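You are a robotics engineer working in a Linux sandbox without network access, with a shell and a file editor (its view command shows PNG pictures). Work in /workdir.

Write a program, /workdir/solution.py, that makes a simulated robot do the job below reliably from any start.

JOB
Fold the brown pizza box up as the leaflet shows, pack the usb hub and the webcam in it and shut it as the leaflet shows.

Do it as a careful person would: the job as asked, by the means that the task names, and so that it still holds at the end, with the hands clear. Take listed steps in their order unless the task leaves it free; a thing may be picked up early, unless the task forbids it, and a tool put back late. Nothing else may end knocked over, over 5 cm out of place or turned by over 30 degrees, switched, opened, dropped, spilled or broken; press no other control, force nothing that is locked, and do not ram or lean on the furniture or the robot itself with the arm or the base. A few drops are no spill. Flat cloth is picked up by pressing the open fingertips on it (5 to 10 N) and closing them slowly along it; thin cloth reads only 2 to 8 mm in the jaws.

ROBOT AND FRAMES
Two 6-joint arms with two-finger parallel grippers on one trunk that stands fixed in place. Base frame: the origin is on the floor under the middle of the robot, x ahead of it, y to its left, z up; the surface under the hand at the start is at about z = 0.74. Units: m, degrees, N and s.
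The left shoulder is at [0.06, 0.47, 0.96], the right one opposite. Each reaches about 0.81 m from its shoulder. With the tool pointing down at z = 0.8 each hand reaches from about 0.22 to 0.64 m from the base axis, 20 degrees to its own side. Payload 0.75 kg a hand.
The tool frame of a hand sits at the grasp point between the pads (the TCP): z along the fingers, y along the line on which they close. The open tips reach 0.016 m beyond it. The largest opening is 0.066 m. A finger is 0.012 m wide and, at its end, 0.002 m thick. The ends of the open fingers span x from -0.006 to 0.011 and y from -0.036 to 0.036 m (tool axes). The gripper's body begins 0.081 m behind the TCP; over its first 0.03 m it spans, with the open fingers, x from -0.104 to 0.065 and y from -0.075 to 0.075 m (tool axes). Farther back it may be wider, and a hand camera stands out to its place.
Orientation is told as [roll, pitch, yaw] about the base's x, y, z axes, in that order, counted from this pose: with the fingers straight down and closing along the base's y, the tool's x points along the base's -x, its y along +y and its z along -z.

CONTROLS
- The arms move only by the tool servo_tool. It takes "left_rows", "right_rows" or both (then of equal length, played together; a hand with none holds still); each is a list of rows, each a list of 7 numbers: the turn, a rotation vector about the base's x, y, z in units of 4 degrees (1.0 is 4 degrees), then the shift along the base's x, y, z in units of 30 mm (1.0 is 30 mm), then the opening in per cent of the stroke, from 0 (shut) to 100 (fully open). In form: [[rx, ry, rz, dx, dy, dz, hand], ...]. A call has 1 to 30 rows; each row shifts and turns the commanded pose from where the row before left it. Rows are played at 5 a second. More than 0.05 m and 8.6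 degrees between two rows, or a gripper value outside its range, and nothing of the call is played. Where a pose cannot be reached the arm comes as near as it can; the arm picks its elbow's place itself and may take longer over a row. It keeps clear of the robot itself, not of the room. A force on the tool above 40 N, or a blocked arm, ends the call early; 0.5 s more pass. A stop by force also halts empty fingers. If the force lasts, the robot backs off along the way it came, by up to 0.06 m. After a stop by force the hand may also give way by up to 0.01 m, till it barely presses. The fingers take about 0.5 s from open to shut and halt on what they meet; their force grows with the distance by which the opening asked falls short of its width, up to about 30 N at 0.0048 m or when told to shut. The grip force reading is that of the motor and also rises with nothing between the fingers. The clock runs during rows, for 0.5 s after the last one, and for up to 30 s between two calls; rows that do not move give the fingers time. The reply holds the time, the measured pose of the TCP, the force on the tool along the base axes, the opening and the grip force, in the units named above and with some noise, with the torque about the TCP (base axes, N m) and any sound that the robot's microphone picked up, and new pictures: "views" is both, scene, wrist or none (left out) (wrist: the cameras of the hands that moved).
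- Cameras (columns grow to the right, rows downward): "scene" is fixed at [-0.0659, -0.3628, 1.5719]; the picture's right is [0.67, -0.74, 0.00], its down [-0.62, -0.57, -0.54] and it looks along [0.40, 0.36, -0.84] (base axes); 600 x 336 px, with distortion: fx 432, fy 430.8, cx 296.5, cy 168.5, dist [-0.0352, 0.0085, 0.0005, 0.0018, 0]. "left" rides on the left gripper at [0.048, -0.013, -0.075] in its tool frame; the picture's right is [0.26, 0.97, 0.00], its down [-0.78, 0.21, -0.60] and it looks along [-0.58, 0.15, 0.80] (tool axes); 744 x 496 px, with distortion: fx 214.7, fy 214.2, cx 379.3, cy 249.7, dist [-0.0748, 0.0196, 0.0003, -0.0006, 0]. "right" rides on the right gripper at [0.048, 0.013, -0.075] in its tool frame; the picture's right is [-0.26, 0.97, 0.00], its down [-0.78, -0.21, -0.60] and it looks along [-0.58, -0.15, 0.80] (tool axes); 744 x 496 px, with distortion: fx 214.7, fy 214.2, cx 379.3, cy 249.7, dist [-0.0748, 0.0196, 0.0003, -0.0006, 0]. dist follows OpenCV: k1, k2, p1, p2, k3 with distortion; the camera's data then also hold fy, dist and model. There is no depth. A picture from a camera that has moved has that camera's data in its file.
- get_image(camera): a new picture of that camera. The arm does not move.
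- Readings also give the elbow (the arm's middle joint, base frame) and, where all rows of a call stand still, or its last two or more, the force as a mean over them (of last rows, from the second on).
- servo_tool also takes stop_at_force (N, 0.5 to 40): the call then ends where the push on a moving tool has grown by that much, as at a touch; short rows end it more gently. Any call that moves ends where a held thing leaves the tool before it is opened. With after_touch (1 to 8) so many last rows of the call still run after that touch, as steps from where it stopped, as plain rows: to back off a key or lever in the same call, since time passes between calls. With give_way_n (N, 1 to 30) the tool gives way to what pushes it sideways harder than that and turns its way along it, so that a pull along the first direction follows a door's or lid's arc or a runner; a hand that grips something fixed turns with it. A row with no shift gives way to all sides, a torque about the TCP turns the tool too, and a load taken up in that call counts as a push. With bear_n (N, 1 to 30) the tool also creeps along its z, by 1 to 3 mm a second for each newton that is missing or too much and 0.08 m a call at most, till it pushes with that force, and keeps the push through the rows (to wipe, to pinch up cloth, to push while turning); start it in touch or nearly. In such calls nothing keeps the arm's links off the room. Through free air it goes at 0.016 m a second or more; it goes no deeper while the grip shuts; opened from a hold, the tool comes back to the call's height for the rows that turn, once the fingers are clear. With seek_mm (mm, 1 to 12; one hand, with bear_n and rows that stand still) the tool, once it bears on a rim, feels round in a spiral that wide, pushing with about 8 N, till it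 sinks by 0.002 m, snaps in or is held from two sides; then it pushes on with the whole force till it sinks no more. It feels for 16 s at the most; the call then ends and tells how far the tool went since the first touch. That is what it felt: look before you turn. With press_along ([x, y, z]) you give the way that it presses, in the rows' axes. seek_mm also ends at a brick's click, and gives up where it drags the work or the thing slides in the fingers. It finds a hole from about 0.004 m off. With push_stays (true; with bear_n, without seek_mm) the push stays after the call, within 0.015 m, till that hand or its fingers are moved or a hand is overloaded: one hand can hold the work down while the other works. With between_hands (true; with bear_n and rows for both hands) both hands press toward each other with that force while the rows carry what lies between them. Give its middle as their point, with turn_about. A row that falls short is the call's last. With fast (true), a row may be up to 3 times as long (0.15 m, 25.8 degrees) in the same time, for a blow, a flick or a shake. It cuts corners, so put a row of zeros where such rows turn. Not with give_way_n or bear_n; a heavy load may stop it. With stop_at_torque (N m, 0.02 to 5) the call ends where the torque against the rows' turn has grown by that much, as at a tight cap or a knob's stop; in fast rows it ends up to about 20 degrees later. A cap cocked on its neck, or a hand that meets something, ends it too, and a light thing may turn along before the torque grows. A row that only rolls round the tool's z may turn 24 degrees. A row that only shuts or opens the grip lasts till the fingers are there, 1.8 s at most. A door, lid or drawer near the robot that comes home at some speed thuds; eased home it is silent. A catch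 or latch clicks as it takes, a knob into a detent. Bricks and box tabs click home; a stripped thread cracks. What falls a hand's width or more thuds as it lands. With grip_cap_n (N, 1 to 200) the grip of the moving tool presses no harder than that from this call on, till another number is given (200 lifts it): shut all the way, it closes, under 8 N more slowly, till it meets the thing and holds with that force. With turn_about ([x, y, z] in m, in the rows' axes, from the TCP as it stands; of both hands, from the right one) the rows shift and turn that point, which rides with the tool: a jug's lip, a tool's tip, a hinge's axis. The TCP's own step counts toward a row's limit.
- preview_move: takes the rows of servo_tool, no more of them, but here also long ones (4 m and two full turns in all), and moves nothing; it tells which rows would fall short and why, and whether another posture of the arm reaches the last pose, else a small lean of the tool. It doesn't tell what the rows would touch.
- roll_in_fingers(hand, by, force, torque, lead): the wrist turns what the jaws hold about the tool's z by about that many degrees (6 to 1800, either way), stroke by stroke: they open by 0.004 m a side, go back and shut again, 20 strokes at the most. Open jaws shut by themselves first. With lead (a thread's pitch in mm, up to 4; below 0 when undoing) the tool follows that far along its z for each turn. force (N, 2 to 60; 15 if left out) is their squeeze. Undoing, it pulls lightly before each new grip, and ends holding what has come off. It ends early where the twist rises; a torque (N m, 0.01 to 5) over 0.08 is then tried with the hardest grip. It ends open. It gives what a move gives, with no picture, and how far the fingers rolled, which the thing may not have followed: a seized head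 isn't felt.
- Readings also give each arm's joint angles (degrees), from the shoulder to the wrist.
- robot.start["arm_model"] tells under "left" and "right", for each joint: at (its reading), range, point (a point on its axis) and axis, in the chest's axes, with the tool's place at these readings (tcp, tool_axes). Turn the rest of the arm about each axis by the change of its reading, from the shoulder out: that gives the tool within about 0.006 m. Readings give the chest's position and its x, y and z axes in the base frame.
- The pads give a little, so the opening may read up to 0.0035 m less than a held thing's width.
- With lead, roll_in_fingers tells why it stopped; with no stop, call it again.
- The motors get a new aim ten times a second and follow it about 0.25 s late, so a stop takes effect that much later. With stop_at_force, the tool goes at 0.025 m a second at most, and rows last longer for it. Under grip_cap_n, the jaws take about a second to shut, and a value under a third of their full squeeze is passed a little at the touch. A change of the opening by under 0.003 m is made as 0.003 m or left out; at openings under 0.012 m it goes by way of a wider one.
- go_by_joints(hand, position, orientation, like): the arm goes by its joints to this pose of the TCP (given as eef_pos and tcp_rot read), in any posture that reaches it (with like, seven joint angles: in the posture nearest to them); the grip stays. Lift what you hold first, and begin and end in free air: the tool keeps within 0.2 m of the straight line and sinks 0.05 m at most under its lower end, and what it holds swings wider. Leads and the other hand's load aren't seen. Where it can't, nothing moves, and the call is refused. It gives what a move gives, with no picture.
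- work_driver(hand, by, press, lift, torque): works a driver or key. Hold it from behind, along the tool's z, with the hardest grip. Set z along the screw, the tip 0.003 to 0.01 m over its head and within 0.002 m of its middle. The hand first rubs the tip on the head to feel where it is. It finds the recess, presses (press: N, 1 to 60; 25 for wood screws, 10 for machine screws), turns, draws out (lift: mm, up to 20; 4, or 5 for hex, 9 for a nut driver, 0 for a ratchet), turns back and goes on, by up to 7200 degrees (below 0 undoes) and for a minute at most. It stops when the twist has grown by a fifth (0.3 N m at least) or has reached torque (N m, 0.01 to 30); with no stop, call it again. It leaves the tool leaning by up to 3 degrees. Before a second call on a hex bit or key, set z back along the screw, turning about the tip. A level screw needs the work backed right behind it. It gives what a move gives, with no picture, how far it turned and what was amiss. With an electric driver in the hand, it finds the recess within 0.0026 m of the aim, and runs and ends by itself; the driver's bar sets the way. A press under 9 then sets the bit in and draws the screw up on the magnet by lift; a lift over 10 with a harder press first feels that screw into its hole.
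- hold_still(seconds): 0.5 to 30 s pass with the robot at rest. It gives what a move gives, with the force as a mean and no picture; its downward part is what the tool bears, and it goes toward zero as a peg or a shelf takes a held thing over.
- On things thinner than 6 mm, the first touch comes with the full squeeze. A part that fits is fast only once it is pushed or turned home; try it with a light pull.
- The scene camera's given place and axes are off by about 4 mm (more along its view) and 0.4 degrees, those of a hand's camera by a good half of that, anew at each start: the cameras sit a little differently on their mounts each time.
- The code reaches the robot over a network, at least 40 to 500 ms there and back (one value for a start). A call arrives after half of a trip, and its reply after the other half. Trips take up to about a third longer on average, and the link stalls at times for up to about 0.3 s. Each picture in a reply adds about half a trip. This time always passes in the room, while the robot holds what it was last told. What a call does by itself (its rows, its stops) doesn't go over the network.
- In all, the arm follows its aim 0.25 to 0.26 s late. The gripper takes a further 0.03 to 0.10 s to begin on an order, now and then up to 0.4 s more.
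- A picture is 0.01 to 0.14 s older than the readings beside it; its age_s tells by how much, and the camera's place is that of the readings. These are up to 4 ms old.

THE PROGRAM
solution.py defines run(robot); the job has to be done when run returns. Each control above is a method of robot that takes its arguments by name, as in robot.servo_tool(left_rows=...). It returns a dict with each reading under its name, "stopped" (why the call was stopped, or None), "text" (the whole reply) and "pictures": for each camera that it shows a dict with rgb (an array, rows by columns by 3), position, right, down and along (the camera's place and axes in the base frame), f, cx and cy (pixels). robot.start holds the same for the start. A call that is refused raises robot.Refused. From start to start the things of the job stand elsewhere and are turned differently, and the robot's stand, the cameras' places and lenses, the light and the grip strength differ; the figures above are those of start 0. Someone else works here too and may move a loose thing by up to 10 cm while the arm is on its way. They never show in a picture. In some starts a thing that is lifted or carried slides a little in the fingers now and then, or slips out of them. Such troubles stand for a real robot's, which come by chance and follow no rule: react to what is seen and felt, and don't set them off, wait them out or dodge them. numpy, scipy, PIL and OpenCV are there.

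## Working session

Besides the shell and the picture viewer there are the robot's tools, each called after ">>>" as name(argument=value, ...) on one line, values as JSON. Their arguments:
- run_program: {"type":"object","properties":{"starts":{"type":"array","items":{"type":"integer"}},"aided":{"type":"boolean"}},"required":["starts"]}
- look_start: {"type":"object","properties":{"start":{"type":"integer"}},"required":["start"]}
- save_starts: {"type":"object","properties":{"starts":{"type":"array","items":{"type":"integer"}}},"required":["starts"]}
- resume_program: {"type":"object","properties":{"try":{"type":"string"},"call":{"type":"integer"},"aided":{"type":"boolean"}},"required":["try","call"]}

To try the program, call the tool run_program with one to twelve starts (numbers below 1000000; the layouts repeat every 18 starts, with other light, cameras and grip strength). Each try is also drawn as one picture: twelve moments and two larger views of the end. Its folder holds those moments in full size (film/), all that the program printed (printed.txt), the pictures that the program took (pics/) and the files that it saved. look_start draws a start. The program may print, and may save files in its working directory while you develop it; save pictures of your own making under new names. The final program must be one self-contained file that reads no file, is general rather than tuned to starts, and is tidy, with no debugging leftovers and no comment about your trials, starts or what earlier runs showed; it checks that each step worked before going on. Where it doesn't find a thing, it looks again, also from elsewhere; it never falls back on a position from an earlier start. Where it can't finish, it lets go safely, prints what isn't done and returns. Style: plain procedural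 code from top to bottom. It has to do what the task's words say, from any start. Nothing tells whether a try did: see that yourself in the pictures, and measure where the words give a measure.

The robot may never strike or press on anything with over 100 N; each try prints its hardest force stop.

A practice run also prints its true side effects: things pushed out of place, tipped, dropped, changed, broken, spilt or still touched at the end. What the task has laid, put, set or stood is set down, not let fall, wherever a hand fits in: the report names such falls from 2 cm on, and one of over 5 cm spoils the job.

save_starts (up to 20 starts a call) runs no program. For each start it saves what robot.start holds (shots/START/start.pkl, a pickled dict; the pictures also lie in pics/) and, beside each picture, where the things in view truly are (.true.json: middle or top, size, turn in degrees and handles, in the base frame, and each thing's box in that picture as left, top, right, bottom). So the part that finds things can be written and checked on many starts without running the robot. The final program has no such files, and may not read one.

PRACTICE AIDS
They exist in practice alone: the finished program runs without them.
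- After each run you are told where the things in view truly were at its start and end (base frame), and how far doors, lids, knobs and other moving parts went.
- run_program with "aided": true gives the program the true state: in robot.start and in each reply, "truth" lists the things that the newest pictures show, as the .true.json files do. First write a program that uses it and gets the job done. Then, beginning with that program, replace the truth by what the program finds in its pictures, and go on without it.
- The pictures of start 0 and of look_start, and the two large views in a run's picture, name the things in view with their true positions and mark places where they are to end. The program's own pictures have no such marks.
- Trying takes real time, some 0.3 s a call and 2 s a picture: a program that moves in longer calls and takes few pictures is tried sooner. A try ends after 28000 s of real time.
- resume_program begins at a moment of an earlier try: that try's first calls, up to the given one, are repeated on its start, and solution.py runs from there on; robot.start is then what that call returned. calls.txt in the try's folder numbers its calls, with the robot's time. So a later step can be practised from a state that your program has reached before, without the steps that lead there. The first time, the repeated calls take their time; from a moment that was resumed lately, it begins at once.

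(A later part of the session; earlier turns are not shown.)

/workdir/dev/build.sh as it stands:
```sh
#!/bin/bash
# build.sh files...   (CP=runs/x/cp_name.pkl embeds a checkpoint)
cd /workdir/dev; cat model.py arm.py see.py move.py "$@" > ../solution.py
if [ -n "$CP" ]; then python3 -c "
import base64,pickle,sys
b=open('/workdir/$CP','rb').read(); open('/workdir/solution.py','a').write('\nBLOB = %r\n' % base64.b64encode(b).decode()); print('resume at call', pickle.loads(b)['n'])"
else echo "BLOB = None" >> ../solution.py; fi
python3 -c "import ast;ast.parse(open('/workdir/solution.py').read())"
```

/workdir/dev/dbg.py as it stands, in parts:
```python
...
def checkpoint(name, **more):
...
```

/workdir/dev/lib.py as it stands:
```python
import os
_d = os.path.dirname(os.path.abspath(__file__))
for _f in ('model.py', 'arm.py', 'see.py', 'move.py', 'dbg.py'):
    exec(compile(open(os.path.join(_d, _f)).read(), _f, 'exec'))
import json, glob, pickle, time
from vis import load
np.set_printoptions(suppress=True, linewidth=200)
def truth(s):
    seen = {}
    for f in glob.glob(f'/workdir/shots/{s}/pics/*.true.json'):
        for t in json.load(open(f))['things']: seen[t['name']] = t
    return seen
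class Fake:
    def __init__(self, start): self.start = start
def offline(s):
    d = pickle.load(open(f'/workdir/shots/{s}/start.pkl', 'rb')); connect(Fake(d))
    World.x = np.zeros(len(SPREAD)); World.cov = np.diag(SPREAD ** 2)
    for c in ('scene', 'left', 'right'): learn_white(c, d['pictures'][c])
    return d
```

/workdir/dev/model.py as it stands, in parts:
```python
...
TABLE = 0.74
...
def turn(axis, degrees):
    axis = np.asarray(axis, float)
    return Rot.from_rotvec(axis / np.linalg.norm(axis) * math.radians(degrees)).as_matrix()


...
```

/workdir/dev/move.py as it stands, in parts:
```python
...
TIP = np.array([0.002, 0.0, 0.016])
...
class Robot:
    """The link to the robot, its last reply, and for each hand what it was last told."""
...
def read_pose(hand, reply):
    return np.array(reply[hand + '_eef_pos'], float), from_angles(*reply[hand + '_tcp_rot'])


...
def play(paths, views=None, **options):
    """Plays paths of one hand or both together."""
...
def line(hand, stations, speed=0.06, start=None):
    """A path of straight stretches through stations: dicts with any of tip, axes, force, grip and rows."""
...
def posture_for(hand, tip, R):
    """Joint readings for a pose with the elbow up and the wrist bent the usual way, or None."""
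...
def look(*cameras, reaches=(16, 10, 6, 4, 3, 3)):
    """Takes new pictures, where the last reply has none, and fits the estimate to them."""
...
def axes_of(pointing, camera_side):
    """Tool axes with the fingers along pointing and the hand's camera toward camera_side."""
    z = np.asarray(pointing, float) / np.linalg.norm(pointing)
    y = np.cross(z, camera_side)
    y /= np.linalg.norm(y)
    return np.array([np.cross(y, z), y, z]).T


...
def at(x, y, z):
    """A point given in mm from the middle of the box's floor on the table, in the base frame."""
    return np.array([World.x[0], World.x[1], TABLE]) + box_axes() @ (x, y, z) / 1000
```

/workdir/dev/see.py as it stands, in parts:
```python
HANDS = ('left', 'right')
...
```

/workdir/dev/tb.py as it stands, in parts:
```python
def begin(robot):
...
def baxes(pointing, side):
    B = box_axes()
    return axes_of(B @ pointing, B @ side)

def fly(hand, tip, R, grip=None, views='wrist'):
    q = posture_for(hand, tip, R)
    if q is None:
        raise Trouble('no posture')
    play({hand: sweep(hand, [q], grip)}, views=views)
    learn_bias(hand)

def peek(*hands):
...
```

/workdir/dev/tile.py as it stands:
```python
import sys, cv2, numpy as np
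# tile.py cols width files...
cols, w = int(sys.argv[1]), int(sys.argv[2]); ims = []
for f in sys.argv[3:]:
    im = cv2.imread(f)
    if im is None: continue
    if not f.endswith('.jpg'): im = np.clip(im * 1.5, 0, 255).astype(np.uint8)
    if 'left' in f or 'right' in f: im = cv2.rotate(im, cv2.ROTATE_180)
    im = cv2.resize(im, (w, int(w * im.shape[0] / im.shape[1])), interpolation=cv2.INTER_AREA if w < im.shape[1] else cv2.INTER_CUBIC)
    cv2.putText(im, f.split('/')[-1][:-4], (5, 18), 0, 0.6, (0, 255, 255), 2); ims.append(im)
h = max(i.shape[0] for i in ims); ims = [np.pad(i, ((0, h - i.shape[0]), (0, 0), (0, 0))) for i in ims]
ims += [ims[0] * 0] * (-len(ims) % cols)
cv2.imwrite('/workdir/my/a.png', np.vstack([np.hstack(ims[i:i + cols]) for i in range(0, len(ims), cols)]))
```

>>> resume_program(try="runs/010_start12", call=10, aided=true)

```text
start 12: the program ran to its end; ended at 90 s after 22 calls; force stops 0; side effects: kit is still touched; picture: runs/011_start12/film.png
truly, at the start (base frame, m): brown pizza box middle [0.358, 0.087, 0.741], turned -5.0 degrees; usb hub middle [0.35, -0.286, 0.748], turned -26.0 degrees; brown pizza box inside top [0.358, 0.088, 0.743], turned -5.0 degrees; webcam middle [0.286, -0.18, 0.749], turned -42.0 degrees; brown pizza box front wall middle [0.349, -0.02, 0.741], turned to -0.0 degrees (shut 90.0, open 0.0); brown pizza box left side middle [0.251, 0.096, 0.741], turned to -0.0 degrees (shut 90.0, open 0.0); brown pizza box wall top middle [0.346, -0.049, 0.741], turned to -0.0 degrees (shut 90.0, open 0.0); brown pizza box right side middle [0.465, 0.077, 0.741], turned to -0.0 degrees (shut 90.0, open 0.0); brown pizza box left front ear middle [0.242, -0.011, 0.741], turned to -0.0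 degrees (shut 90.0, open 0.0); brown pizza box inner wall middle [0.344, -0.077, 0.741], turned to -0.0 degrees (shut 90.0, open 0.0); brown pizza box back wall middle [0.368, 0.194, 0.741], turned to -0.0 degrees (shut 90.0, open 0.0); brown pizza box right front ear middle [0.455, -0.03, 0.741], turned to -0.0 degrees (shut 90.0, open 0.0); brown pizza box left back ear middle [0.261, 0.202, 0.741], turned to 0.0 degrees (shut 90.0, open 0.0); brown pizza box right back ear middle [0.474, 0.184, 0.741], turned to 0.0 degrees (shut 90.0, open 0.0); hard disk middle [0.405, -0.398, 0.789], turned -90.0 degrees; leaflet middle [0.625, 0.015, 0.873], turned -89.0 degrees
truly, at the end (base frame, m): brown pizza box middle [0.334, 0.09, 0.741], turned -2.0 degrees; usb hub middle [0.35, -0.286, 0.748], turned -26.0 degrees; brown pizza box inside top [0.334, 0.091, 0.743], turned -2.0 degrees; webcam middle [0.286, -0.18, 0.749], turned -42.0 degrees; brown pizza box right side middle [0.439, 0.085, 0.752], turned to 24.0 degrees (shut 90.0, open 0.0); brown pizza box right back ear middle [0.443, 0.192, 0.752], turned to 0.1 degrees (shut 90.0, open 0.0); brown pizza box left side middle [0.227, 0.094, 0.742], turned to 0.2 degrees (shut 90.0, open 0.0); brown pizza box front wall middle [0.329, -0.018, 0.742], turned to 0.4 degrees (shut 90.0, open 0.0); brown pizza box back wall middle [0.338, 0.197, 0.741], turned to 0.1 degrees (shut 90.0, open 0.0); brown pizza box wall top middle [0.328, -0.046, 0.742], turned to -0.1 degrees (shut 90.0, open 0.0); brown pizza box left front ear middle [0.222, -0.013, 0.742], turned to 0.4 degrees (shut 90.0, open 0.0); brown pizza box inner wall middle [0.327, -0.075, 0.742], turned to -0.0 degrees (shut 90.0, open 0.0); brown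 pizza box right front ear middle [0.434, -0.022, 0.752], turned to -0.0 degrees (shut 90.0, open 0.0); brown pizza box left back ear middle [0.231, 0.201, 0.742], turned to 0.2 degrees (shut 90.0, open 0.0); brown pizza box right lid wing middle [0.439, 0.298, 0.742], turned to 0.1 degrees (shut 90.0, open 0.0); brown pizza box lid middle [0.342, 0.299, 0.742], turned to -0.1 degrees (shut 90.0, open 0.0)
truly, parts that move: brown pizza box front wall turns from 90 (shut) to 0 (open) degrees: -0 at the start, -0 to 0.5 on the way, 0.4 at the end; brown pizza box left side turns from 90 (shut) to 0 (open) degrees: -0 at the start, -0 to 0.2 on the way, 0.2 at the end; brown pizza box wall top turns from 90 (shut) to 0 (open) degrees: -0 at the start, -0.1 to -0 on the way, -0.1 at the end; brown pizza box right side turns from 90 (shut) to 0 (open) degrees: -0 at the start, -0 to 53.1 on the way, 24 at the end; brown pizza box left front ear turns from 90 (shut) to 0 (open) degrees: -0 at the start, -0 to 0.4 on the way, 0.4 at the end; brown pizza box inner wall turns from 90 (shut) to 0 (open) degrees: -0 at the start, -0 to -0 on the way, -0 at the end; brown pizza box back wall turns from 90 (shut) to 0 (open) degrees: -0 at the start, -0 to 0.1 on the way, 0.1 at the end; brown pizza box right front ear turns from 90 (shut) to 0 (open) degrees: -0 at the start, -0 to -0 on the way, -0 at the end
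7 -13 -4) w 66.1 q (39 55 56 12 85 -58) 
#21  50.8s l tip (77.5 42.0 45.7) miss (8.5 2.0 4.5) F (17 -11 -3) w 66.1 q (40 51 61 12 83 -57) 
  look 19 ['left'] agree 146/480 box (334.7 89.4 -2.2) {'front': 1, 'side+': 53} TRUE {'box': (0.334, 0.09, 0.741, -2.0, 0), 'side+': 53.1}
#22  52.7s l tip (104.3 39.6 35.5) miss (0.3 -0.4 2.3) F (-14 10 2) w 66.1 q (38 58 48 11 89 -57) 
  look 20 ['left'] agree 151/471 box (335.1 89.5 -2.3) {'side+': 24} TRUE {'box': (0.334, 0.09, 0.741, -2.0, 0), 'side+': 24.0}
#23  55.0s l tip (56.6 38.5 42.3) miss (1.1 -1.5 3.6) F (10 -9 -4) w 66.1 q (44 43 76 7 68 -53) 
  look 21 ['left'] agree 123/472 box (334.6 89.6 -2.4) {'front': 1, 'side+': 24} TRUE {'box': (0.334, 0.09, 0.741, -2.0, 0), 'side+': 24.0}
#24  56.9s l tip (90.0 40.7 35.0) miss (-0.5 0.7 4.2) F (-10 8 1) w 66.1 q (41 48 67 7 72 -56) 
  look 22 ['left'] agree 135/456 box (334.8 89.7 -2.4) {'front': 1, 'side+': 24} TRUE {'box': (0.334, 0.09, 0.741, -2.0, 0), 'side+': 24.0}
#25  59.0s l tip (44.8 38.3 37.7) miss (-0.2 -1.7 4.7) F (8 -8 -4) w 66.1 q (47 36 88 1 55 -48) 
  look 23 ['left'] agree 127/460 box (334.1 89.7 -2.4) {'front': 1, 'side+': 24} TRUE {'box': (0.334, 0.09, 0.741, -2.0, 0), 'side+': 24.0}
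#26  61.0s l tip (78.8 40.9 29.6) miss (-1.2 0.9 4.6) F (-8 8 1) w 66.1 q (45 41 81 0 57 -50) 
  look 24 ['left'] agree 109/433 box (334.1 89.7 -2.5) {'side+': 24} TRUE {'box': (0.334, 0.09, 0.741, -2.0, 0), 'side+': 24.0}
#27  63.1s l tip (36.0 40.2 35.3) miss (1.0 0.2 5.3) F (7 -8 -4) w 66.1 q (48 35 91 1 53 -47) 
  look 25 ['left'] agree 113/467 box (334.1 89.6 -2.4) {'side+': 24} TRUE {'box': (0.334, 0.09, 0.741, -2.0, 0), 'side+': 24.0}
#28  65.0s l tip (69.5 41.0 27.6) miss (-0.5 1.0 5.6) F (-8 7 1) w 66.1 q (45 40 84 1 55 -50) 
  look 26 ['left'] agree 111/439 box (334.0 89.7 -2.5) {'side+': 24} TRUE {'box': (0.334, 0.09, 0.741, -2.0, 0), 'side+': 24.0}
#29  67.2s l tip (27.9 40.1 30.6) miss (2.9 0.1 5.6) F (10 -11 -6) w 66.1 q (49 35 93 1 51 -44) 
  look 27 ['left'] agree 110/466 box (333.9 89.6 -2.5) {'front': 1, 'side+': 24} TRUE {'box': (0.334, 0.09, 0.741, -2.0, 0), 'side+': 24.0}
#30  69.1s l tip (59.4 40.5 21.7) miss (-0.6 0.5 4.7) F (-6 8 2) w 66.1 q (46 40 86 1 54 -49) 
  look 28 ['left'] agree 106/443 box (334.3 89.4 -2.4) {'side+': 24} TRUE {'box': (0.334, 0.09, 0.741, -2.0, 0), 'side+': 24.0}
  look 29 ['left'] agree 104/439 box (333.9 89.4 -2.5) {'side+': 24} TRUE {'box': (0.334, 0.09, 0.741, -2.0, 0), 'side+': 24.0}
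== checkpoint d at call 32
```

```bash
cd /workdir; head -24 runs/011_start12/printed.txt | cut -c1-220; python3 dev/tile.py 3 620 runs/011_start12/v01{2,3,4,5,6,9}_left.jpg
```

```text
#11  31.6s l tip (108.7 18.5 17.9) miss (1.7 -1.5 2.6) F (2 -2 1) w 66.1 q (39 70 28 12 98 -54) 
  look 12 ['left'] agree 122/416 box (345.8 87.2 -2.0) {'front': 1, 'side+': 16} TRUE {'box': (0.344, 0.088, 0.741, -2.0, 0), 'side+': 16.1}
#12  33.2s l tip (92.6 19.6 16.9) miss (1.6 -0.4 -0.4) F (16 -14 -5) w 66.1 q (40 64 41 12 91 -55) 
  look 13 ['left'] agree 125/424 box (343.4 87.4 -2.2) {'front': 1, 'side+': 16} TRUE {'box': (0.341, 0.088, 0.742, -2.0, 0), 'side+': 16.1}
#13  34.6s l tip (87.2 19.1 31.0) miss (0.2 -0.9 -0.3) F (16 -13 -4) w 66.1 q (40 61 44 12 91 -55) 
  look 14 ['left'] agree 124/430 box (334.8 89.0 -2.4) {'side+': 16} TRUE {'box': (0.334, 0.089, 0.742, -2.0, 0), 'side+': 16.3}
#14  36.0s l tip (81.8 19.7 45.6) miss (0.8 -0.3 -0.7) F (15 -12 -4) w 66.1 q (41 56 51 12 89 -54) 
  look 15 ['left'] agree 131/446 box (335.0 88.8 -2.4) {'front': 1, 'side+': 16} TRUE {'box': (0.334, 0.089, 0.742, -2.0, 0), 'side+': 16.3}
#15  37.5s l tip (69.4 19.3 50.9) miss (0.4 -0.7 -0.4) F (14 -11 -4) w 66.1 q (42 53 55 13 87 -54) 
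  look 16 ['left'] agree 134/455 box (335.1 88.5 -2.4) {'side+': 16} TRUE {'box': (0.334, 0.089, 0.742, -2.0, 0), 'side+': 16.3}
#16  40.1s l tip (104.7 39.7 18.1) miss (0.7 -0.3 -1.2) F (16 -12 -5) w 66.1 q (38 61 47 12 88 -57) 
  look 17 ['left'] agree 135/459 box (334.8 88.7 -2.4) {'side+': 16} TRUE {'box': (0.334, 0.089, 0.742, -2.0, 0), 'side+': 16.3}
#17  44.1s r tip (-24.3 -30.7 71.2) miss (-4.3 -5.7 -8.8) F (-4 -7 2) w 66.1 q (59 38 88 38 29 -62) 
  look 18 ['right'] agree 208/530 box (335.2 89.6 -2.8) {'side+': 16} TRUE {'box': (0.334, 0.089, 0.742, -2.0, 0), 'side+': 16.3}
#18  46.6s r tip (-18.5 -10.2 14.1) miss (1.5 -0.2 -0.9) F (-6 -8 5) w 66.1 q (59 48 82 44 24 -68) 
#19  48.2s r tip (-18.0 -9.7 6.9) miss (2.0 0.3 0.9) F (2 2 28) w 66.1 q (59 49 81 43 24 -68) 
== checkpoint c at call 19
#20  49.6s l tip (89.3 42.0 33.3) miss (5.3 2.0 2.0) F (17 -13 -4) w 66.1 q (39 55 56 12 85 -58) 
#21  50.8s l tip (77.5 42.0 45.7) miss (8.5 2.0 4.5) F (17 -11 -3) w 66.1 q (40 51 61 12 83 -57) 
  look 19 ['left'] agree 146/480 box (334.7 89.4 -2.2) {'front': 1, 'side+': 53} TRUE {'box': (0.334, 0.09, 0.741, -2.0, 0), 'side+': 53.1}
#22  52.7s l tip (104.3 39.6 35.5) miss (0.3 -0.4 2.3) F (-14 10 2) w 66.1 q (38 58 48 11 89 -57) 
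  look 20 ['left'] agree 151/471 box (335.1 89.5 -2.3) {'side+': 24} TRUE {'box': (0.334, 0.09, 0.741, -2.0, 0), 'side+': 24.0}
#23  55.0s l tip (56.6 38.5 42.3) miss (1.1 -1.5 3.6) F (10 -9 -4) w 66.1 q (44 43 76 7 68 -53) 
  look 21 ['left'] agree 123/472 box (334.6 89.6 -2.4) {'front': 1, 'side+': 24} TRUE {'box': (0.334, 0.09, 0.741, -2.0, 0), 'side+': 24.0}
```

View /workdir/my/a.png

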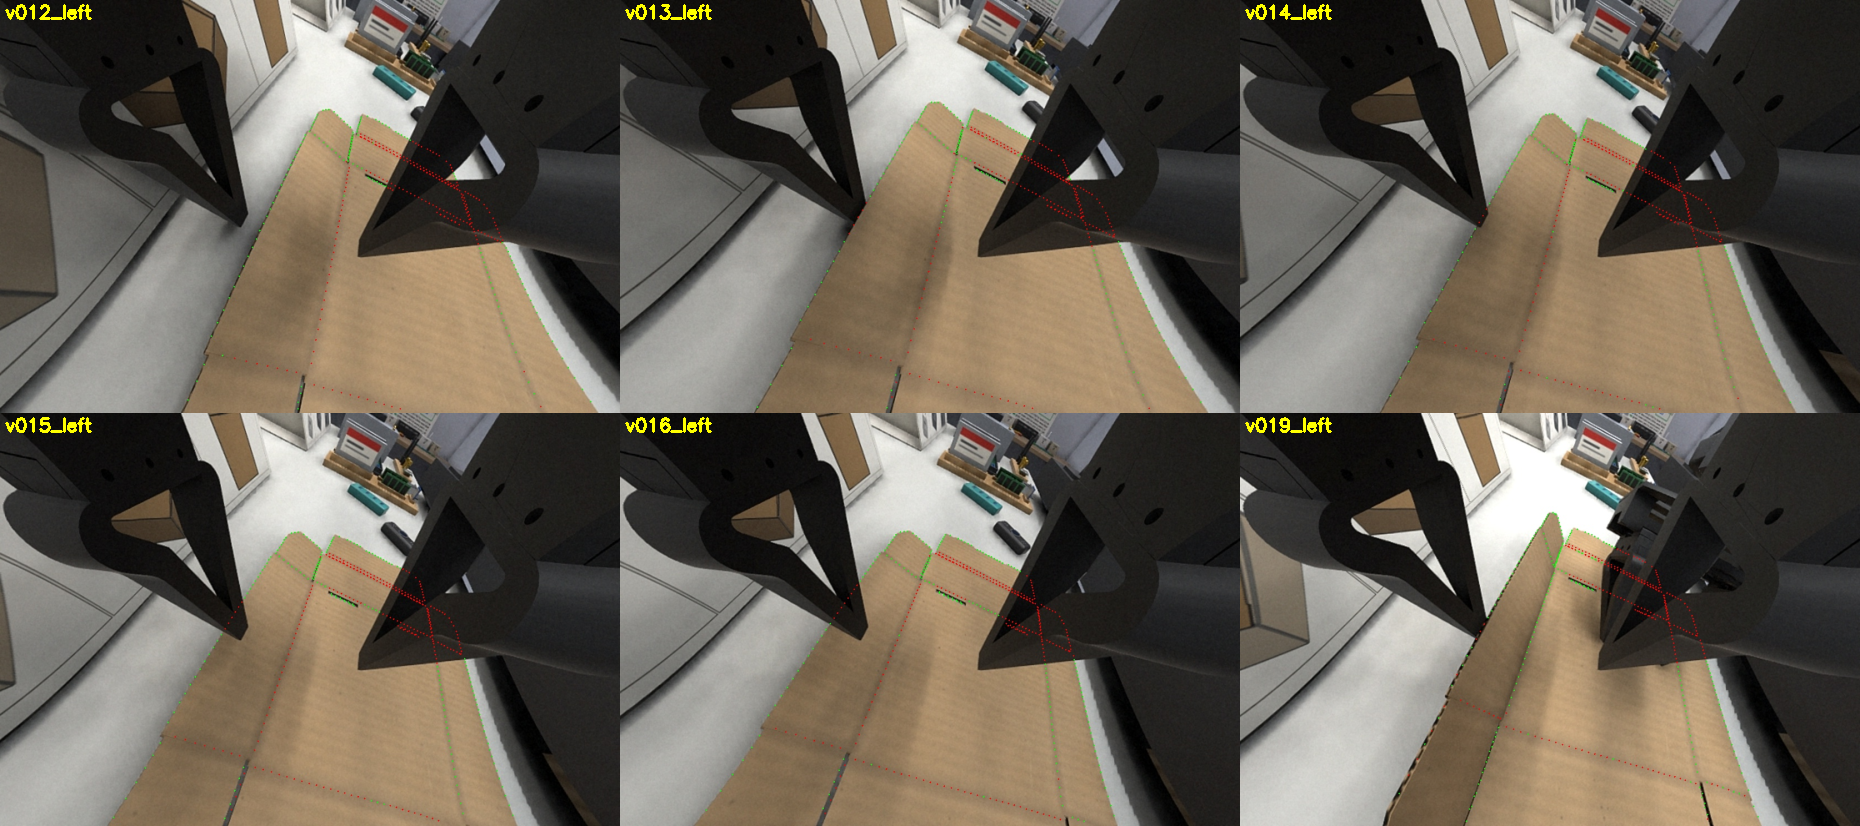

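```bash
cd /workdir/dev; cat > t6.py <<'E'

def rest(robot):
    forces = {h: np.zeros(3) for h in HANDS}
    forces['right'] = np.array([0, 0, -20.])
    def go(hand, stations, speed=0.04, views='wrist', **kw):
        path = line(hand, stations, speed=speed, start=(Robot.aim[hand], forces[hand], Robot.grip[hand]))
        forces[hand] = path[-1][1]
        play({hand: path}, views=views, **kw)
        if views: peek(hand)
    def pad(x, z, r=20, y=55):
        t = math.radians(r)
        return dict(tip=at(x - 33 * math.cos(t), y, z + 33 * math.sin(t)), axes=baxes((-math.sin(t), 0, -math.cos(t)), (0, 1, 0)))
    def arc(a, rho=36):
        t = math.radians(a)
        return pad(81.5 + rho * math.cos(t) + 1.5 * math.sin(t), 1.5 + rho * math.sin(t) - 1.5 * math.cos(t), max(0, min(20, 90 - a)))
    go('right', [dict(force=(0, 0, 0), rows=2), dict(tip=at(-20, -10, 20)), dict(tip=at(-20, -62, 20)), dict(tip=at(-20, -62, 6)), dict(force=(0, 0, -22), rows=3)], views=None)
    go('left', [pad(135, 6), pad(126, 6), pad(118, 18), pad(106, 28), arc(65)])
    for a in (90, 110, 130, 150, 165):
        go('left', [arc(b) for b in range(max(65, a - 70), a + 1, 10)] + [arc(a)])
        go('left', [arc(b) for b in range(a - 10, a - 66, -10)] + [arc(a - 66)])
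    checkpoint('d')
E
CP=runs/011_start12/cp_c.pkl ./build.sh dbg.py tb.py t6.py
```

```text
resume at call 19
```

>>> resume_program(try="runs/011_start12", call=19, aided=true)

```text
start 12: the program ran to its end; ended at 91 s after 12 calls; force stops 0; side effects: kit is still touched; kit right side is still touched; picture: runs/012_start12/film.png
truly, at the start (base frame, m): brown pizza box middle [0.358, 0.087, 0.741], turned -5.0 degrees; usb hub middle [0.35, -0.286, 0.748], turned -26.0 degrees; brown pizza box inside top [0.358, 0.088, 0.743], turned -5.0 degrees; webcam middle [0.286, -0.18, 0.749], turned -42.0 degrees; brown pizza box front wall middle [0.349, -0.02, 0.741], turned to -0.0 degrees (shut 90.0, open 0.0); brown pizza box left side middle [0.251, 0.096, 0.741], turned to -0.0 degrees (shut 90.0, open 0.0); brown pizza box wall top middle [0.346, -0.049, 0.741], turned to -0.0 degrees (shut 90.0, open 0.0); brown pizza box right side middle [0.465, 0.077, 0.741], turned to -0.0 degrees (shut 90.0, open 0.0); brown pizza box left front ear middle [0.242, -0.011, 0.741], turned to -0.0 degrees (shut 90.0, open 0.0); brown pizza box inner wall middle [0.344, -0.077, 0.741], turned to -0.0 degrees (shut 90.0, open 0.0); brown pizza box back wall middle [0.368, 0.194, 0.741], turned to -0.0 degrees (shut 90.0, open 0.0); brown pizza box right front ear middle [0.455, -0.03, 0.741], turned to -0.0 degrees (shut 90.0, open 0.0); brown pizza box left back ear middle [0.261, 0.202, 0.741], turned to 0.0 degrees (shut 90.0, open 0.0); brown pizza box right back ear middle [0.474, 0.184, 0.741], turned to 0.0 degrees (shut 90.0, open 0.0); hard disk middle [0.405, -0.398, 0.789], turned -90.0 degrees; leaflet middle [0.625, 0.015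, 0.873], turned -89.0 degrees
truly, at the end (base frame, m): brown pizza box middle [0.327, 0.095, 0.741], turned 2.0 degrees; usb hub middle [0.35, -0.286, 0.748], turned -26.0 degrees; brown pizza box inside top [0.327, 0.096, 0.743], turned 2.0 degrees; webcam middle [0.286, -0.18, 0.749], turned -42.0 degrees; brown pizza box front wall middle [0.331, -0.013, 0.742], turned to 0.3 degrees (shut 90.0, open 0.0); brown pizza box wall top middle [0.333, -0.041, 0.742], turned to -0.1 degrees (shut 90.0, open 0.0); brown pizza box right side middle [0.406, 0.098, 0.767], turned to 95.3 degrees (shut 90.0, open 0.0); brown pizza box right back ear middle [0.402, 0.204, 0.767], turned to 0.1 degrees (shut 90.0, open 0.0); brown pizza box back wall middle [0.323, 0.202, 0.742], turned to 0.0 degrees (shut 90.0, open 0.0); brown pizza box inner wall middle [0.334, -0.07, 0.742], turned to -0.0 degrees (shut 90.0, open 0.0); brown pizza box left front ear middle [0.224, -0.017, 0.742], turned to 0.4 degrees (shut 90.0, open 0.0); brown pizza box right front ear middle [0.411, -0.01, 0.767], turned to -0.2 degrees (shut 90.0, open 0.0); brown pizza box left side middle [0.22, 0.091, 0.742], turned to 0.2 degrees (shut 90.0, open 0.0); brown pizza box left back ear middle [0.216, 0.197, 0.742], turned to 0.2 degrees (shut 90.0, open 0.0); brown pizza box lid middle [0.319, 0.304, 0.742], turned to -0.0 degrees (shut 90.0, open 0.0); brown pizza box right lid wing middle [0.416, 0.311, 0.742], turned to 0.1 degrees (shut 90.0, open 0.0)
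truly, parts that move: brown pizza box front wall turns from 90 (shut) to 0 (open) degrees: -0 at the start, -0 to 0.5 on the way, 0.3 at the end; brown pizza box left side turns from 90 (shut) to 0 (open) degrees: -0 at the start, -0 to 0.2 on the way, 0.2 at the end; brown pizza box wall top turns from 90 (shut) to 0 (open) degrees: -0 at the start, -0.1 to -0 on the way, -0.1 at the end; brown pizza box right side turns from 90 (shut) to 0 (open) degrees: -0 at the start, -0 to 131.8 on the way, 95.3 at the end; brown pizza box left front ear turns from 90 (shut) to 0 (open) degrees: -0 at the start, -0 to 0.4 on the way, 0.4 at the end; brown pizza box inner wall turns from 90 (shut) to 0 (open) degrees: -0 at the start, -0 to -0 on the way, -0 at the end; brown pizza box back wall turns from 90 (shut) to 0 (open) degrees: -0 at the start, -0 to 0.1 on the way, 0 at the end; brown pizza box right front ear turns from 90 (shut) to 0 (open) degrees: -0 at the start, -0.2 to -0 on the way, -0.2 at the end
) 
#21  54.6s l tip (73.8 60.3 45.4) miss (6.7 5.3 0.7) F (15 -10 -6) w 66.1 q (38 49 65 12 82 -58) 
  look 19 ['left'] agree 157/509 box (331.7 92.0 -0.2) {'side+': 52} TRUE {'box': (0.331, 0.092, 0.741, 0.0, 0), 'side+': 52.0}
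#22  58.2s l tip (55.9 59.6 43.4) miss (5.9 4.6 5.9) F (12 -9 -5) w 66.1 q (45 34 92 1 53 -47) 
  look 20 ['left'] agree 109/482 box (327.6 94.5 2.0) {'side+': 75} TRUE {'box': (0.328, 0.095, 0.741, 2.0, 0), 'side+': 75.0}
#23  62.1s l tip (86.2 54.9 29.5) miss (2.2 -0.2 3.5) F (-2 2 2) w 66.1 q (37 49 69 13 78 -56) 
  look 21 ['left'] agree 150/488 box (328.2 94.5 1.9) {'side+': 39} TRUE {'box': (0.328, 0.095, 0.741, 2.0, 0), 'side+': 38.5}
#24  66.4s l tip (46.6 58.0 43.3) miss (9.0 3.0 7.5) F (11 -8 -5) w 66.1 q (46 32 96 0 51 -44) 
  look 22 ['left'] agree 95/504 box (327.4 94.4 1.9) {'front': 1, 'side+': 92} TRUE {'box': (0.328, 0.095, 0.741, 2.0, 0), 'side+': 92.1}
#25  70.3s l tip (78.1 56.8 40.0) miss (0.7 1.8 3.3) F (-10 7 1) w 66.1 q (38 47 71 13 78 -56) 
  look 23 ['left'] agree 156/507 box (327.8 94.6 2.2) {'side+': 52} TRUE {'box': (0.328, 0.095, 0.741, 2.0, 0), 'side+': 51.5}
#26  74.5s l tip (35.2 57.6 41.0) miss (8.7 2.6 11.0) F (10 -7 -1) w 66.1 q (47 30 99 0 49 -42) 
  look 24 ['left'] agree 97/508 box (327.3 94.6 2.1) {'side+': 108} TRUE {'box': (0.327, 0.095, 0.741, 2.0, 0), 'side+': 108.2}
#27  78.4s l tip (68.2 56.7 48.1) miss (0.5 1.7 3.7) F (-8 7 2) w 66.1 q (38 44 74 13 77 -56) 
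  look 25 ['left'] agree 142/521 box (327.7 94.6 2.3) {'side+': 67} TRUE {'box': (0.327, 0.095, 0.741, 2.0, 0), 'side+': 66.1}
#28  82.8s l tip (28.0 55.4 32.1) miss (10.0 0.4 11.3) F (5 -1 7) w 66.1 q (48 31 100 1 46 -41) 
  look 26 ['left'] agree 126/490 box (327.1 94.0 2.1) {'side+': 123} TRUE {'box': (0.327, 0.095, 0.741, 2.0, 0), 'side+': 123.5}
#29  85.4s l tip (53.8 56.6 45.9) miss (-0.2 1.6 5.3) F (-7 6 1) w 66.1 q (43 35 89 5 59 -49) 
  look 27 ['left'] agree 105/508 box (327.3 94.4 2.1) {'side+': 84} TRUE {'box': (0.327, 0.095, 0.741, 2.0, 0), 'side+': 84.1}
#30  88.4s l tip (26.6 56.4 26.1) miss (12.5 1.4 13.8) F (6 -1 8) w 66.1 q (48 31 101 1 45 -40) 
  look 28 ['left'] agree 113/459 box (326.9 94.2 2.1) {'side+': 131} TRUE {'box': (0.327, 0.095, 0.741, 2.0, 0), 'side+': 131.8}
#31  90.6s l tip (45.4 57.0 43.9) miss (1.1 1.9 6.6) F (-6 7 2) w 66.1 q (46 32 96 1 51 -44) 
  look 29 ['left'] agree 95/505 box (327.1 94.4 2.2) {'side+': 96} TRUE {'box': (0.327, 0.095, 0.741, 2.0, 0), 'side+': 95.3}
== checkpoint d at call 31
```

```bash
cd /workdir; cat runs/012_start12/printed.txt | cut -c1-220
```

```text
#20  52.0s r tip (-17.3 -61.6 6.9) miss (2.7 0.4 0.9) F (-0 1 28) w 66.1 q (56 42 95 59 21 -88) 
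#21  54.6s l tip (73.8 60.3 45.4) miss (6.7 5.3 0.7) F (15 -10 -6) w 66.1 q (38 49 65 12 82 -58) 
  look 19 ['left'] agree 157/509 box (331.7 92.0 -0.2) {'side+': 52} TRUE {'box': (0.331, 0.092, 0.741, 0.0, 0), 'side+': 52.0}
#22  58.2s l tip (55.9 59.6 43.4) miss (5.9 4.6 5.9) F (12 -9 -5) w 66.1 q (45 34 92 1 53 -47) 
  look 20 ['left'] agree 109/482 box (327.6 94.5 2.0) {'side+': 75} TRUE {'box': (0.328, 0.095, 0.741, 2.0, 0), 'side+': 75.0}
#23  62.1s l tip (86.2 54.9 29.5) miss (2.2 -0.2 3.5) F (-2 2 2) w 66.1 q (37 49 69 13 78 -56) 
  look 21 ['left'] agree 150/488 box (328.2 94.5 1.9) {'side+': 39} TRUE {'box': (0.328, 0.095, 0.741, 2.0, 0), 'side+': 38.5}
#24  66.4s l tip (46.6 58.0 43.3) miss (9.0 3.0 7.5) F (11 -8 -5) w 66.1 q (46 32 96 0 51 -44) 
  look 22 ['left'] agree 95/504 box (327.4 94.4 1.9) {'front': 1, 'side+': 92} TRUE {'box': (0.328, 0.095, 0.741, 2.0, 0), 'side+': 92.1}
#25  70.3s l tip (78.1 56.8 40.0) miss (0.7 1.8 3.3) F (-10 7 1) w 66.1 q (38 47 71 13 78 -56) 
  look 23 ['left'] agree 156/507 box (327.8 94.6 2.2) {'side+': 52} TRUE {'box': (0.328, 0.095, 0.741, 2.0, 0), 'side+': 51.5}
#26  74.5s l tip (35.2 57.6 41.0) miss (8.7 2.6 11.0) F (10 -7 -1) w 66.1 q (47 30 99 0 49 -42) 
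  look 24 ['left'] agree 97/508 box (327.3 94.6 2.1) {'side+': 108} TRUE {'box': (0.327, 0.095, 0.741, 2.0, 0), 'side+': 108.2}
#27  78.4s l tip (68.2 56.7 48.1) miss (0.5 1.7 3.7) F (-8 7 2) w 66.1 q (38 44 74 13 77 -56) 
  look 25 ['left'] agree 142/521 box (327.7 94.6 2.3) {'side+': 67} TRUE {'box': (0.327, 0.095, 0.741, 2.0, 0), 'side+': 66.1}
#28  82.8s l tip (28.0 55.4 32.1) miss (10.0 0.4 11.3) F (5 -1 7) w 66.1 q (48 31 100 1 46 -41) 
  look 26 ['left'] agree 126/490 box (327.1 94.0 2.1) {'side+': 123} TRUE {'box': (0.327, 0.095, 0.741, 2.0, 0), 'side+': 123.5}
#29  85.4s l tip (53.8 56.6 45.9) miss (-0.2 1.6 5.3) F (-7 6 1) w 66.1 q (43 35 89 5 59 -49) 
  look 27 ['left'] agree 105/508 box (327.3 94.4 2.1) {'side+': 84} TRUE {'box': (0.327, 0.095, 0.741, 2.0, 0), 'side+': 84.1}
#30  88.4s l tip (26.6 56.4 26.1) miss (12.5 1.4 13.8) F (6 -1 8) w 66.1 q (48 31 101 1 45 -40) 
  look 28 ['left'] agree 113/459 box (326.9 94.2 2.1) {'side+': 131} TRUE {'box': (0.327, 0.095, 0.741, 2.0, 0), 'side+': 131.8}
#31  90.6s l tip (45.4 57.0 43.9) miss (1.1 1.9 6.6) F (-6 7 2) w 66.1 q (46 32 96 1 51 -44) 
  look 29 ['left'] agree 95/505 box (327.1 94.4 2.2) {'side+': 96} TRUE {'box': (0.327, 0.095, 0.741, 2.0, 0), 'side+': 95.3}
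== checkpoint d at call 31
```

```bash
cd /workdir
cd dev; cat > t7.py <<'E'

def main(robot):
    begin(robot)
    point = np.array([0.25, 0.35, -0.9]); point /= np.linalg.norm(point)
    tip = np.array([0.37, 0.03, 0.79])
    v = np.array([0.35, -0.85, 0.0]); v -= point * (v @ point); v /= np.linalg.norm(v)
    mount = Robot.reply['pictures']['left']; p0, R0 = read_pose('left', Robot.reply)
    cp, ca = R0.T @ (mount['position'] - p0), R0.T @ mount['along']
    def left_pose(centre, dist):
        z = v * 0.8 + point * 0.6
        R = axes_of(z, -v)
        return centre - v * dist - R @ cp + R @ TIP, R
    side0 = np.cross(point, v)
    fly('left', np.array([0.3, 0.28, 0.9]), left_pose(tip, 0.2)[1]); look('left')
    fly('right', tip + (0, 0, 0.05), axes_of(point, -side0)); look('right')
    for dist, back, angles in ((0.22, 0.11, (0, 45, 90, 180)), (0.13, 0.045, (180, 90, 45, 0))):
        fly('left', *left_pose(tip - point * back, dist), views=None)
        for a in angles:
            fly('right', tip, axes_of(point, turn(point, -a) @ -side0), views=None)
            look('left', 'right')
    play({'right': line('right', [dict(grip=0, rows=4)])}); look('left', 'right')
    play({'right': line('right', [dict(grip=50, rows=4)])}); look('left', 'right')
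E
./build.sh dbg.py tb.py t7.py; cat > an9.py <<'E'
from lib import *
d=offline(12)
point = np.array([0.25, 0.35, -0.9]); point /= np.linalg.norm(point)
tip = np.array([0.37, 0.03, 0.79])
v = np.array([0.35, -0.85, 0.0]); v -= point * (v @ point); v /= np.linalg.norm(v)
mount = Robot.reply['pictures']['left']; p0, R0 = read_pose('left', Robot.reply)
cp, ca = R0.T @ (mount['position'] - p0), R0.T @ mount['along']
def left_pose(centre, dist):
    z = v * 0.8 + point * 0.6
    R = axes_of(z, -v)
    return centre - v * dist - R @ cp + R @ TIP, R
side0 = np.cross(point, v)
for dist,back in((0.22,0.11),(0.13,0.045)):
    t,R=left_pose(tip-point*back,dist); print(t,R[:,2],(R@ca)@v,np.degrees(posture_for('left',t,R)) if posture_for('left',t,R) is not None else None)
for a in (0,45,90,180): 
    q=posture_for('right',tip, axes_of(point, turn(point, -a) @ -side0)); print(a,None if q is None else np.degrees(q).round())
print(np.degrees(Robot.arms['left'].limits).round(),np.degrees(Robot.arms['right'].limits).round())
E
python3 an9.py
```

```text
[0.30464264 0.10743132 0.90361595] [ 0.51046668 -0.48337124 -0.71117931] 0.987881346934854 [ 62.62952675   1.75364657 129.95358733 -68.78008578  14.37711062  49.76874846]
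[0.36144357 0.05217486 0.82586392] [ 0.51046668 -0.48337124 -0.71117931] 0.987881346934854 None
0 [  59.   41.   82.   -4.   32. -143.]
45 [ 59.  41.  82.  -4.  32. 171.]
90 [ 59.  41.  82.  -3.  32. 126.]
180 [59. 41. 81. -3. 32. 36.]
[[-175.  175.]
 [-104.   70.]
 [   2.  178.]
 [-175.  175.]
 [-105.  126.]
 [-175.  175.]] [[-175.  175.]
 [-104.   70.]
 [   2.  178.]
 [-175.  175.]
 [-105.  126.]
 [-175.  175.]]
```

```bash
cd /workdir/dev; cat > t7.py <<'E'

def main(robot):
    begin(robot)
    point = np.array([0.0, 0.35, -0.93]); point /= np.linalg.norm(point)
    tip = np.array([0.39, 0.0, 0.78])
    v = np.array([0.0, -0.85, 0.0]); v -= point * (v @ point); v /= np.linalg.norm(v)
    mount = Robot.reply['pictures']['left'] if 'left' in Robot.reply['pictures'] else None; p0, R0 = read_pose('left', Robot.reply)
    cp = R0.T @ (mount['position'] - p0)
    def left_pose(centre, dist):
        z = v * 0.92 + point * 0.39
        R = axes_of(z, point)
        return centre - v * dist - R @ cp + R @ TIP, R
    side0 = np.cross(point, v)
    fly('left', *left_pose(tip - point * 0.13, 0.25)); look('left')
    fly('right', tip + (0, 0, 0.05), axes_of(point, side0)); look('right')
    for dist, back, angles in ((0.25, 0.13, (0, 45, 90, 135, 180)), (0.17, 0.07, (180, 135, 90, 45, 0))):
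        fly('left', *left_pose(tip - point * back, dist), views=None)
        for a in angles:
            fly('right', tip, axes_of(point, turn(point, SGN * a) @ side0), views=None)
            look('left', 'right')
    fly('right', tip, axes_of(point, turn(point, SGN * 90) @ side0), views=None)
    play({'right': line('right', [dict(grip=0, rows=4)])}); look('left', 'right')
SGN = 1
E
./build.sh dbg.py tb.py t7.py; cat > an9.py <<'E'
from lib import *
d=offline(12)
point = np.array([0.0, 0.35, -0.93]); point /= np.linalg.norm(point)
tip = np.array([0.39, 0.0, 0.78])
v = np.array([0.0, -0.85, 0.0]); v -= point * (v @ point); v /= np.linalg.norm(v)
mount = Robot.reply['pictures']['left']; p0, R0 = read_pose('left', Robot.reply)
cp, ca = R0.T @ (mount['position'] - p0), R0.T @ mount['along']
def left_pose(centre, dist):
    z = v * 0.92 + point * 0.39
    R = axes_of(z, point)
    return centre - v * dist - R @ cp + R @ TIP, R
side0 = np.cross(point, v)
for dist,back in((0.25,0.13),(0.17,0.07)):
    t,R=left_pose(tip-point*back,dist); print(t,R[:,2],(R@ca)@v,np.degrees(posture_for('left',t,R)) if posture_for('left',t,R) is not None else None)
for a in (-90,0,45,90,180): 
    q=posture_for('right',tip, axes_of(point, turn(point, a) @ side0)); print(a,turn(point, a) @ side0,None if q is None else np.degrees(q).round())
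E
python3 an9.py
```

```text
[0.40395283 0.09171211 0.95994264] [ 0.         -0.72421696 -0.68957218] 0.9639093958546023 [ 33.00748097  15.29310307  98.96312084  52.41443099  49.97855216 -86.64225651]
[0.40395283 0.03797247 0.87560966] [ 0.         -0.72421696 -0.68957218] 0.9639093958546023 [ 38.86253423  28.25528161  96.25709903  61.08615343  40.06755095 -94.78866903]
-90 [ 0.         -0.93591496 -0.35222606] [ 50.  45.  74.  18.  46. -51.]
0 [-1.  0.  0.] [50. 45. 75. 18. 46. 39.]
45 [-0.70710678  0.66179181  0.24906143] [50. 45. 75. 19. 46. 83.]
90 [0.         0.93591496 0.35222606] [ 50.  45.  76.  19.  45. 128.]
180 [ 1. -0. -0.] [  50.   45.   75.   18.   45. -141.]
```

```bash
cd /workdir/dev; sed -i 's/((0.25, 0.13, (0, 45, 90, 135, 180)), (0.17, 0.07, (180, 135, 90, 45, 0)))/((0.29, 0.13, (-90, -45, 0, 45, 90)), (0.21, 0.05, (90, 45, 0)))/; s/left_pose(tip - point \* 0.13, 0.25)); look/left_pose(tip - point * 0.13, 0.29)); look/' t7.py; ./build.sh dbg.py tb.py t7.py
```

```text
(no output)
```

>>> run_program(starts=[12], aided=true)

```text
start 12: the program ran to its end; ended at 38 s after 32 calls; force stops 0; side effects: none; picture: runs/013_start12/film.png
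truly, at the start (base frame, m): brown pizza box middle [0.358, 0.087, 0.741], turned -5.0 degrees; usb hub middle [0.35, -0.286, 0.748], turned -26.0 degrees; brown pizza box inside top [0.358, 0.088, 0.743], turned -5.0 degrees; webcam middle [0.286, -0.18, 0.749], turned -42.0 degrees; brown pizza box front wall middle [0.349, -0.02, 0.741], turned to -0.0 degrees (shut 90.0, open 0.0); brown pizza box left side middle [0.251, 0.096, 0.741], turned to -0.0 degrees (shut 90.0, open 0.0); brown pizza box wall top middle [0.346, -0.049, 0.741], turned to -0.0 degrees (shut 90.0, open 0.0); brown pizza box right side middle [0.465, 0.077, 0.741], turned to -0.0 degrees (shut 90.0, open 0.0); brown pizza box left front ear middle [0.242, -0.011, 0.741], turned to -0.0 degrees (shut 90.0, open 0.0); brown pizza box inner wall middle [0.344, -0.077, 0.741], turned to -0.0 degrees (shut 90.0, open 0.0); brown pizza box back wall middle [0.368, 0.194, 0.741], turned to -0.0 degrees (shut 90.0, open 0.0); brown pizza box right front ear middle [0.455, -0.03, 0.741], turned to -0.0 degrees (shut 90.0, open 0.0); brown pizza box left back ear middle [0.261, 0.202, 0.741], turned to 0.0 degrees (shut 90.0, open 0.0); brown pizza box right back ear middle [0.474, 0.184, 0.741], turned to 0.0 degrees (shut 90.0, open 0.0); hard disk middle [0.405, -0.398, 0.789], turned -90.0 degrees; leaflet middle [0.625, 0.015, 0.873], turned -89.0 degrees
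truly, at the end (base frame, m): brown pizza box middle [0.358, 0.087, 0.741], turned -5.0 degrees; usb hub middle [0.35, -0.286, 0.748], turned -26.0 degrees; brown pizza box inside top [0.358, 0.088, 0.743], turned -5.0 degrees; webcam middle [0.286, -0.18, 0.749], turned -42.0 degrees; brown pizza box front wall middle [0.349, -0.02, 0.741], turned to -0.0 degrees (shut 90.0, open 0.0); brown pizza box wall top middle [0.346, -0.049, 0.741], turned to -0.0 degrees (shut 90.0, open 0.0); brown pizza box right front ear middle [0.455, -0.03, 0.741], turned to -0.0 degrees (shut 90.0, open 0.0); brown pizza box inner wall middle [0.344, -0.077, 0.741], turned to -0.0 degrees (shut 90.0, open 0.0); brown pizza box right side middle [0.465, 0.077, 0.741], turned to -0.0 degrees (shut 90.0, open 0.0); brown pizza box left front ear middle [0.242, -0.011, 0.741], turned to -0.0 degrees (shut 90.0, open 0.0); brown pizza box back wall middle [0.368, 0.194, 0.741], turned to -0.0 degrees (shut 90.0, open 0.0); brown pizza box left side middle [0.251, 0.096, 0.741], turned to -0.0 degrees (shut 90.0, open 0.0); brown pizza box right back ear middle [0.474, 0.184, 0.741], turned to 0.0 degrees (shut 90.0, open 0.0); brown pizza box left back ear middle [0.261, 0.202, 0.741], turned to 0.0 degrees (shut 90.0, open 0.0); leaflet middle [0.625, 0.015, 0.873], turned -89.0 degrees; brown pizza box lid middle [0.377, 0.295, 0.741], turned to 0.0 degrees (shut 90.0, open 0.0)
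truly, parts that move: brown pizza box front wall turns from 90 (shut) to 0 (open) degrees: -0 at the start, -0 to -0 on the way, -0 at the end; brown pizza box left side turns from 90 (shut) to 0 (open) degrees: -0 at the start, -0 to -0 on the way, -0 at the end; brown pizza box wall top turns from 90 (shut) to 0 (open) degrees: -0 at the start, -0 to -0 on the way, -0 at the end; brown pizza box right side turns from 90 (shut) to 0 (open) degrees: -0 at the start, -0 to -0 on the way, -0 at the end; brown pizza box left front ear turns from 90 (shut) to 0 (open) degrees: -0 at the start, -0 to -0 on the way, -0 at the end; brown pizza box inner wall turns from 90 (shut) to 0 (open) degrees: -0 at the start, -0 to -0 on the way, -0 at the end; brown pizza box back wall turns from 90 (shut) to 0 (open) degrees: -0 at the start, -0 to -0 on the way, -0 at the end; brown pizza box right front ear turns from 90 (shut) to 0 (open) degrees: -0 at the start, -0 to -0 on the way, -0 at the end
(28 11 101 52 57 -89) 
  look 4 ['left'] agree 125/311 box (358.7 84.0 -5.2) {} TRUE {'box': (0.358, 0.087, 0.741, -5.0, 0)}
#2   8.6s r tip (34.4 -86.9 80.2) miss (-4.3 -6.0 -9.8) F (-7 -8 1) w 66.1 q (50 41 74 15 51 40) 
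  look 5 ['right'] agree 203/448 box (359.5 84.5 -5.1) {} TRUE {'box': (0.358, 0.087, 0.741, -5.0, 0)}
#3   9.6s l tip (40.2 49.0 234.1) miss (-0.1 0.5 0.1) F (9 -4 -0) w 66.1 q (28 11 102 52 54 -90) 
#4  13.2s r tip (37.8 -77.9 40.6) miss (-0.1 3.5 0.6) F (-3 -5 2) w 66.1 q (50 46 72 18 48 -54) 
  look 6 ['left', 'right'] agree 339/958 box (359.6 85.2 -5.1) {} TRUE {'box': (0.358, 0.087, 0.741, -5.0, 0)}
#7  15.8s r tip (40.4 -84.0 38.6) miss (2.5 -1.8 -1.4) F (8 10 -3) w 66.1 q (50 45 74 16 46 -8) 
  look 7 ['left', 'right'] agree 304/900 box (359.7 85.2 -5.1) {} TRUE {'box': (0.358, 0.087, 0.741, -5.0, 0)}
#10  18.4s r tip (35.3 -83.1 38.6) miss (-2.5 -0.9 -1.4) F (-2 -1 -4) w 66.1 q (51 45 75 16 46 38) 
  look 8 ['left', 'right'] agree 277/712 box (359.8 85.2 -5.1) {} TRUE {'box': (0.358, 0.087, 0.741, -5.0, 0)}
#13  21.0s r tip (39.9 -81.2 43.9) miss (2.2 1.0 3.9) F (2 3 -2) w 66.1 q (50 45 74 16 47 83) 
  look 9 ['left', 'right'] agree 239/635 box (359.8 85.2 -5.1) {} TRUE {'box': (0.358, 0.087, 0.741, -5.0, 0)}
#16  23.6s r tip (39.5 -82.4 40.7) miss (1.8 -0.2 0.7) F (7 9 -2) w 66.1 q (50 45 74 16 47 127) 
  look 10 ['left', 'right'] agree 254/645 box (359.8 85.3 -5.2) {} TRUE {'box': (0.358, 0.087, 0.741, -5.0, 0)}
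#19  25.4s l tip (41.6 4.2 129.2) miss (-2.7 3.0 -1.8) F (2 -0 2) w 66.1 q (34 24 104 64 42 -104) 
#20  26.2s r tip (38.9 -82.6 40.1) miss (1.1 -0.4 0.1) F (8 9 -2) w 66.1 q (50 45 75 16 46 127) 
  look 11 ['left', 'right'] agree 276/661 box (359.5 85.4 -5.1) {} TRUE {'box': (0.358, 0.087, 0.741, -5.0, 0)}
#23  28.9s r tip (36.4 -79.9 40.7) miss (-1.6 2.5 0.7) F (1 1 0) w 66.1 q (50 45 75 17 46 82) 
  look 12 ['left', 'right'] agree 263/658 box (359.4 85.5 -5.1) {} TRUE {'box': (0.358, 0.087, 0.741, -5.0, 0)}
#26  31.5s r tip (36.9 -84.9 36.4) miss (-1.2 -2.5 -3.6) F (-2 -2 3) w 66.1 q (50 45 75 18 46 36) 
  look 13 ['left', 'right'] agree 298/734 box (359.4 85.5 -5.1) {} TRUE {'box': (0.358, 0.087, 0.741, -5.0, 0)}
#29  35.5s r tip (36.0 -84.5 37.5) miss (-2.1 -2.0 -2.5) F (-1 0 -3) w 66.1 q (51 45 74 15 47 128) 
#30  37.3s r tip (35.7 -84.1 38.1) miss (-0.2 0.4 0.6) F (2 2 -4) w 0.0 q (51 45 74 15 47 129) 
  look 14 ['left', 'right'] agree 250/660 box (359.4 85.5 -5.1) {} TRUE {'box': (0.358, 0.087, 0.741, -5.0, 0)}
```

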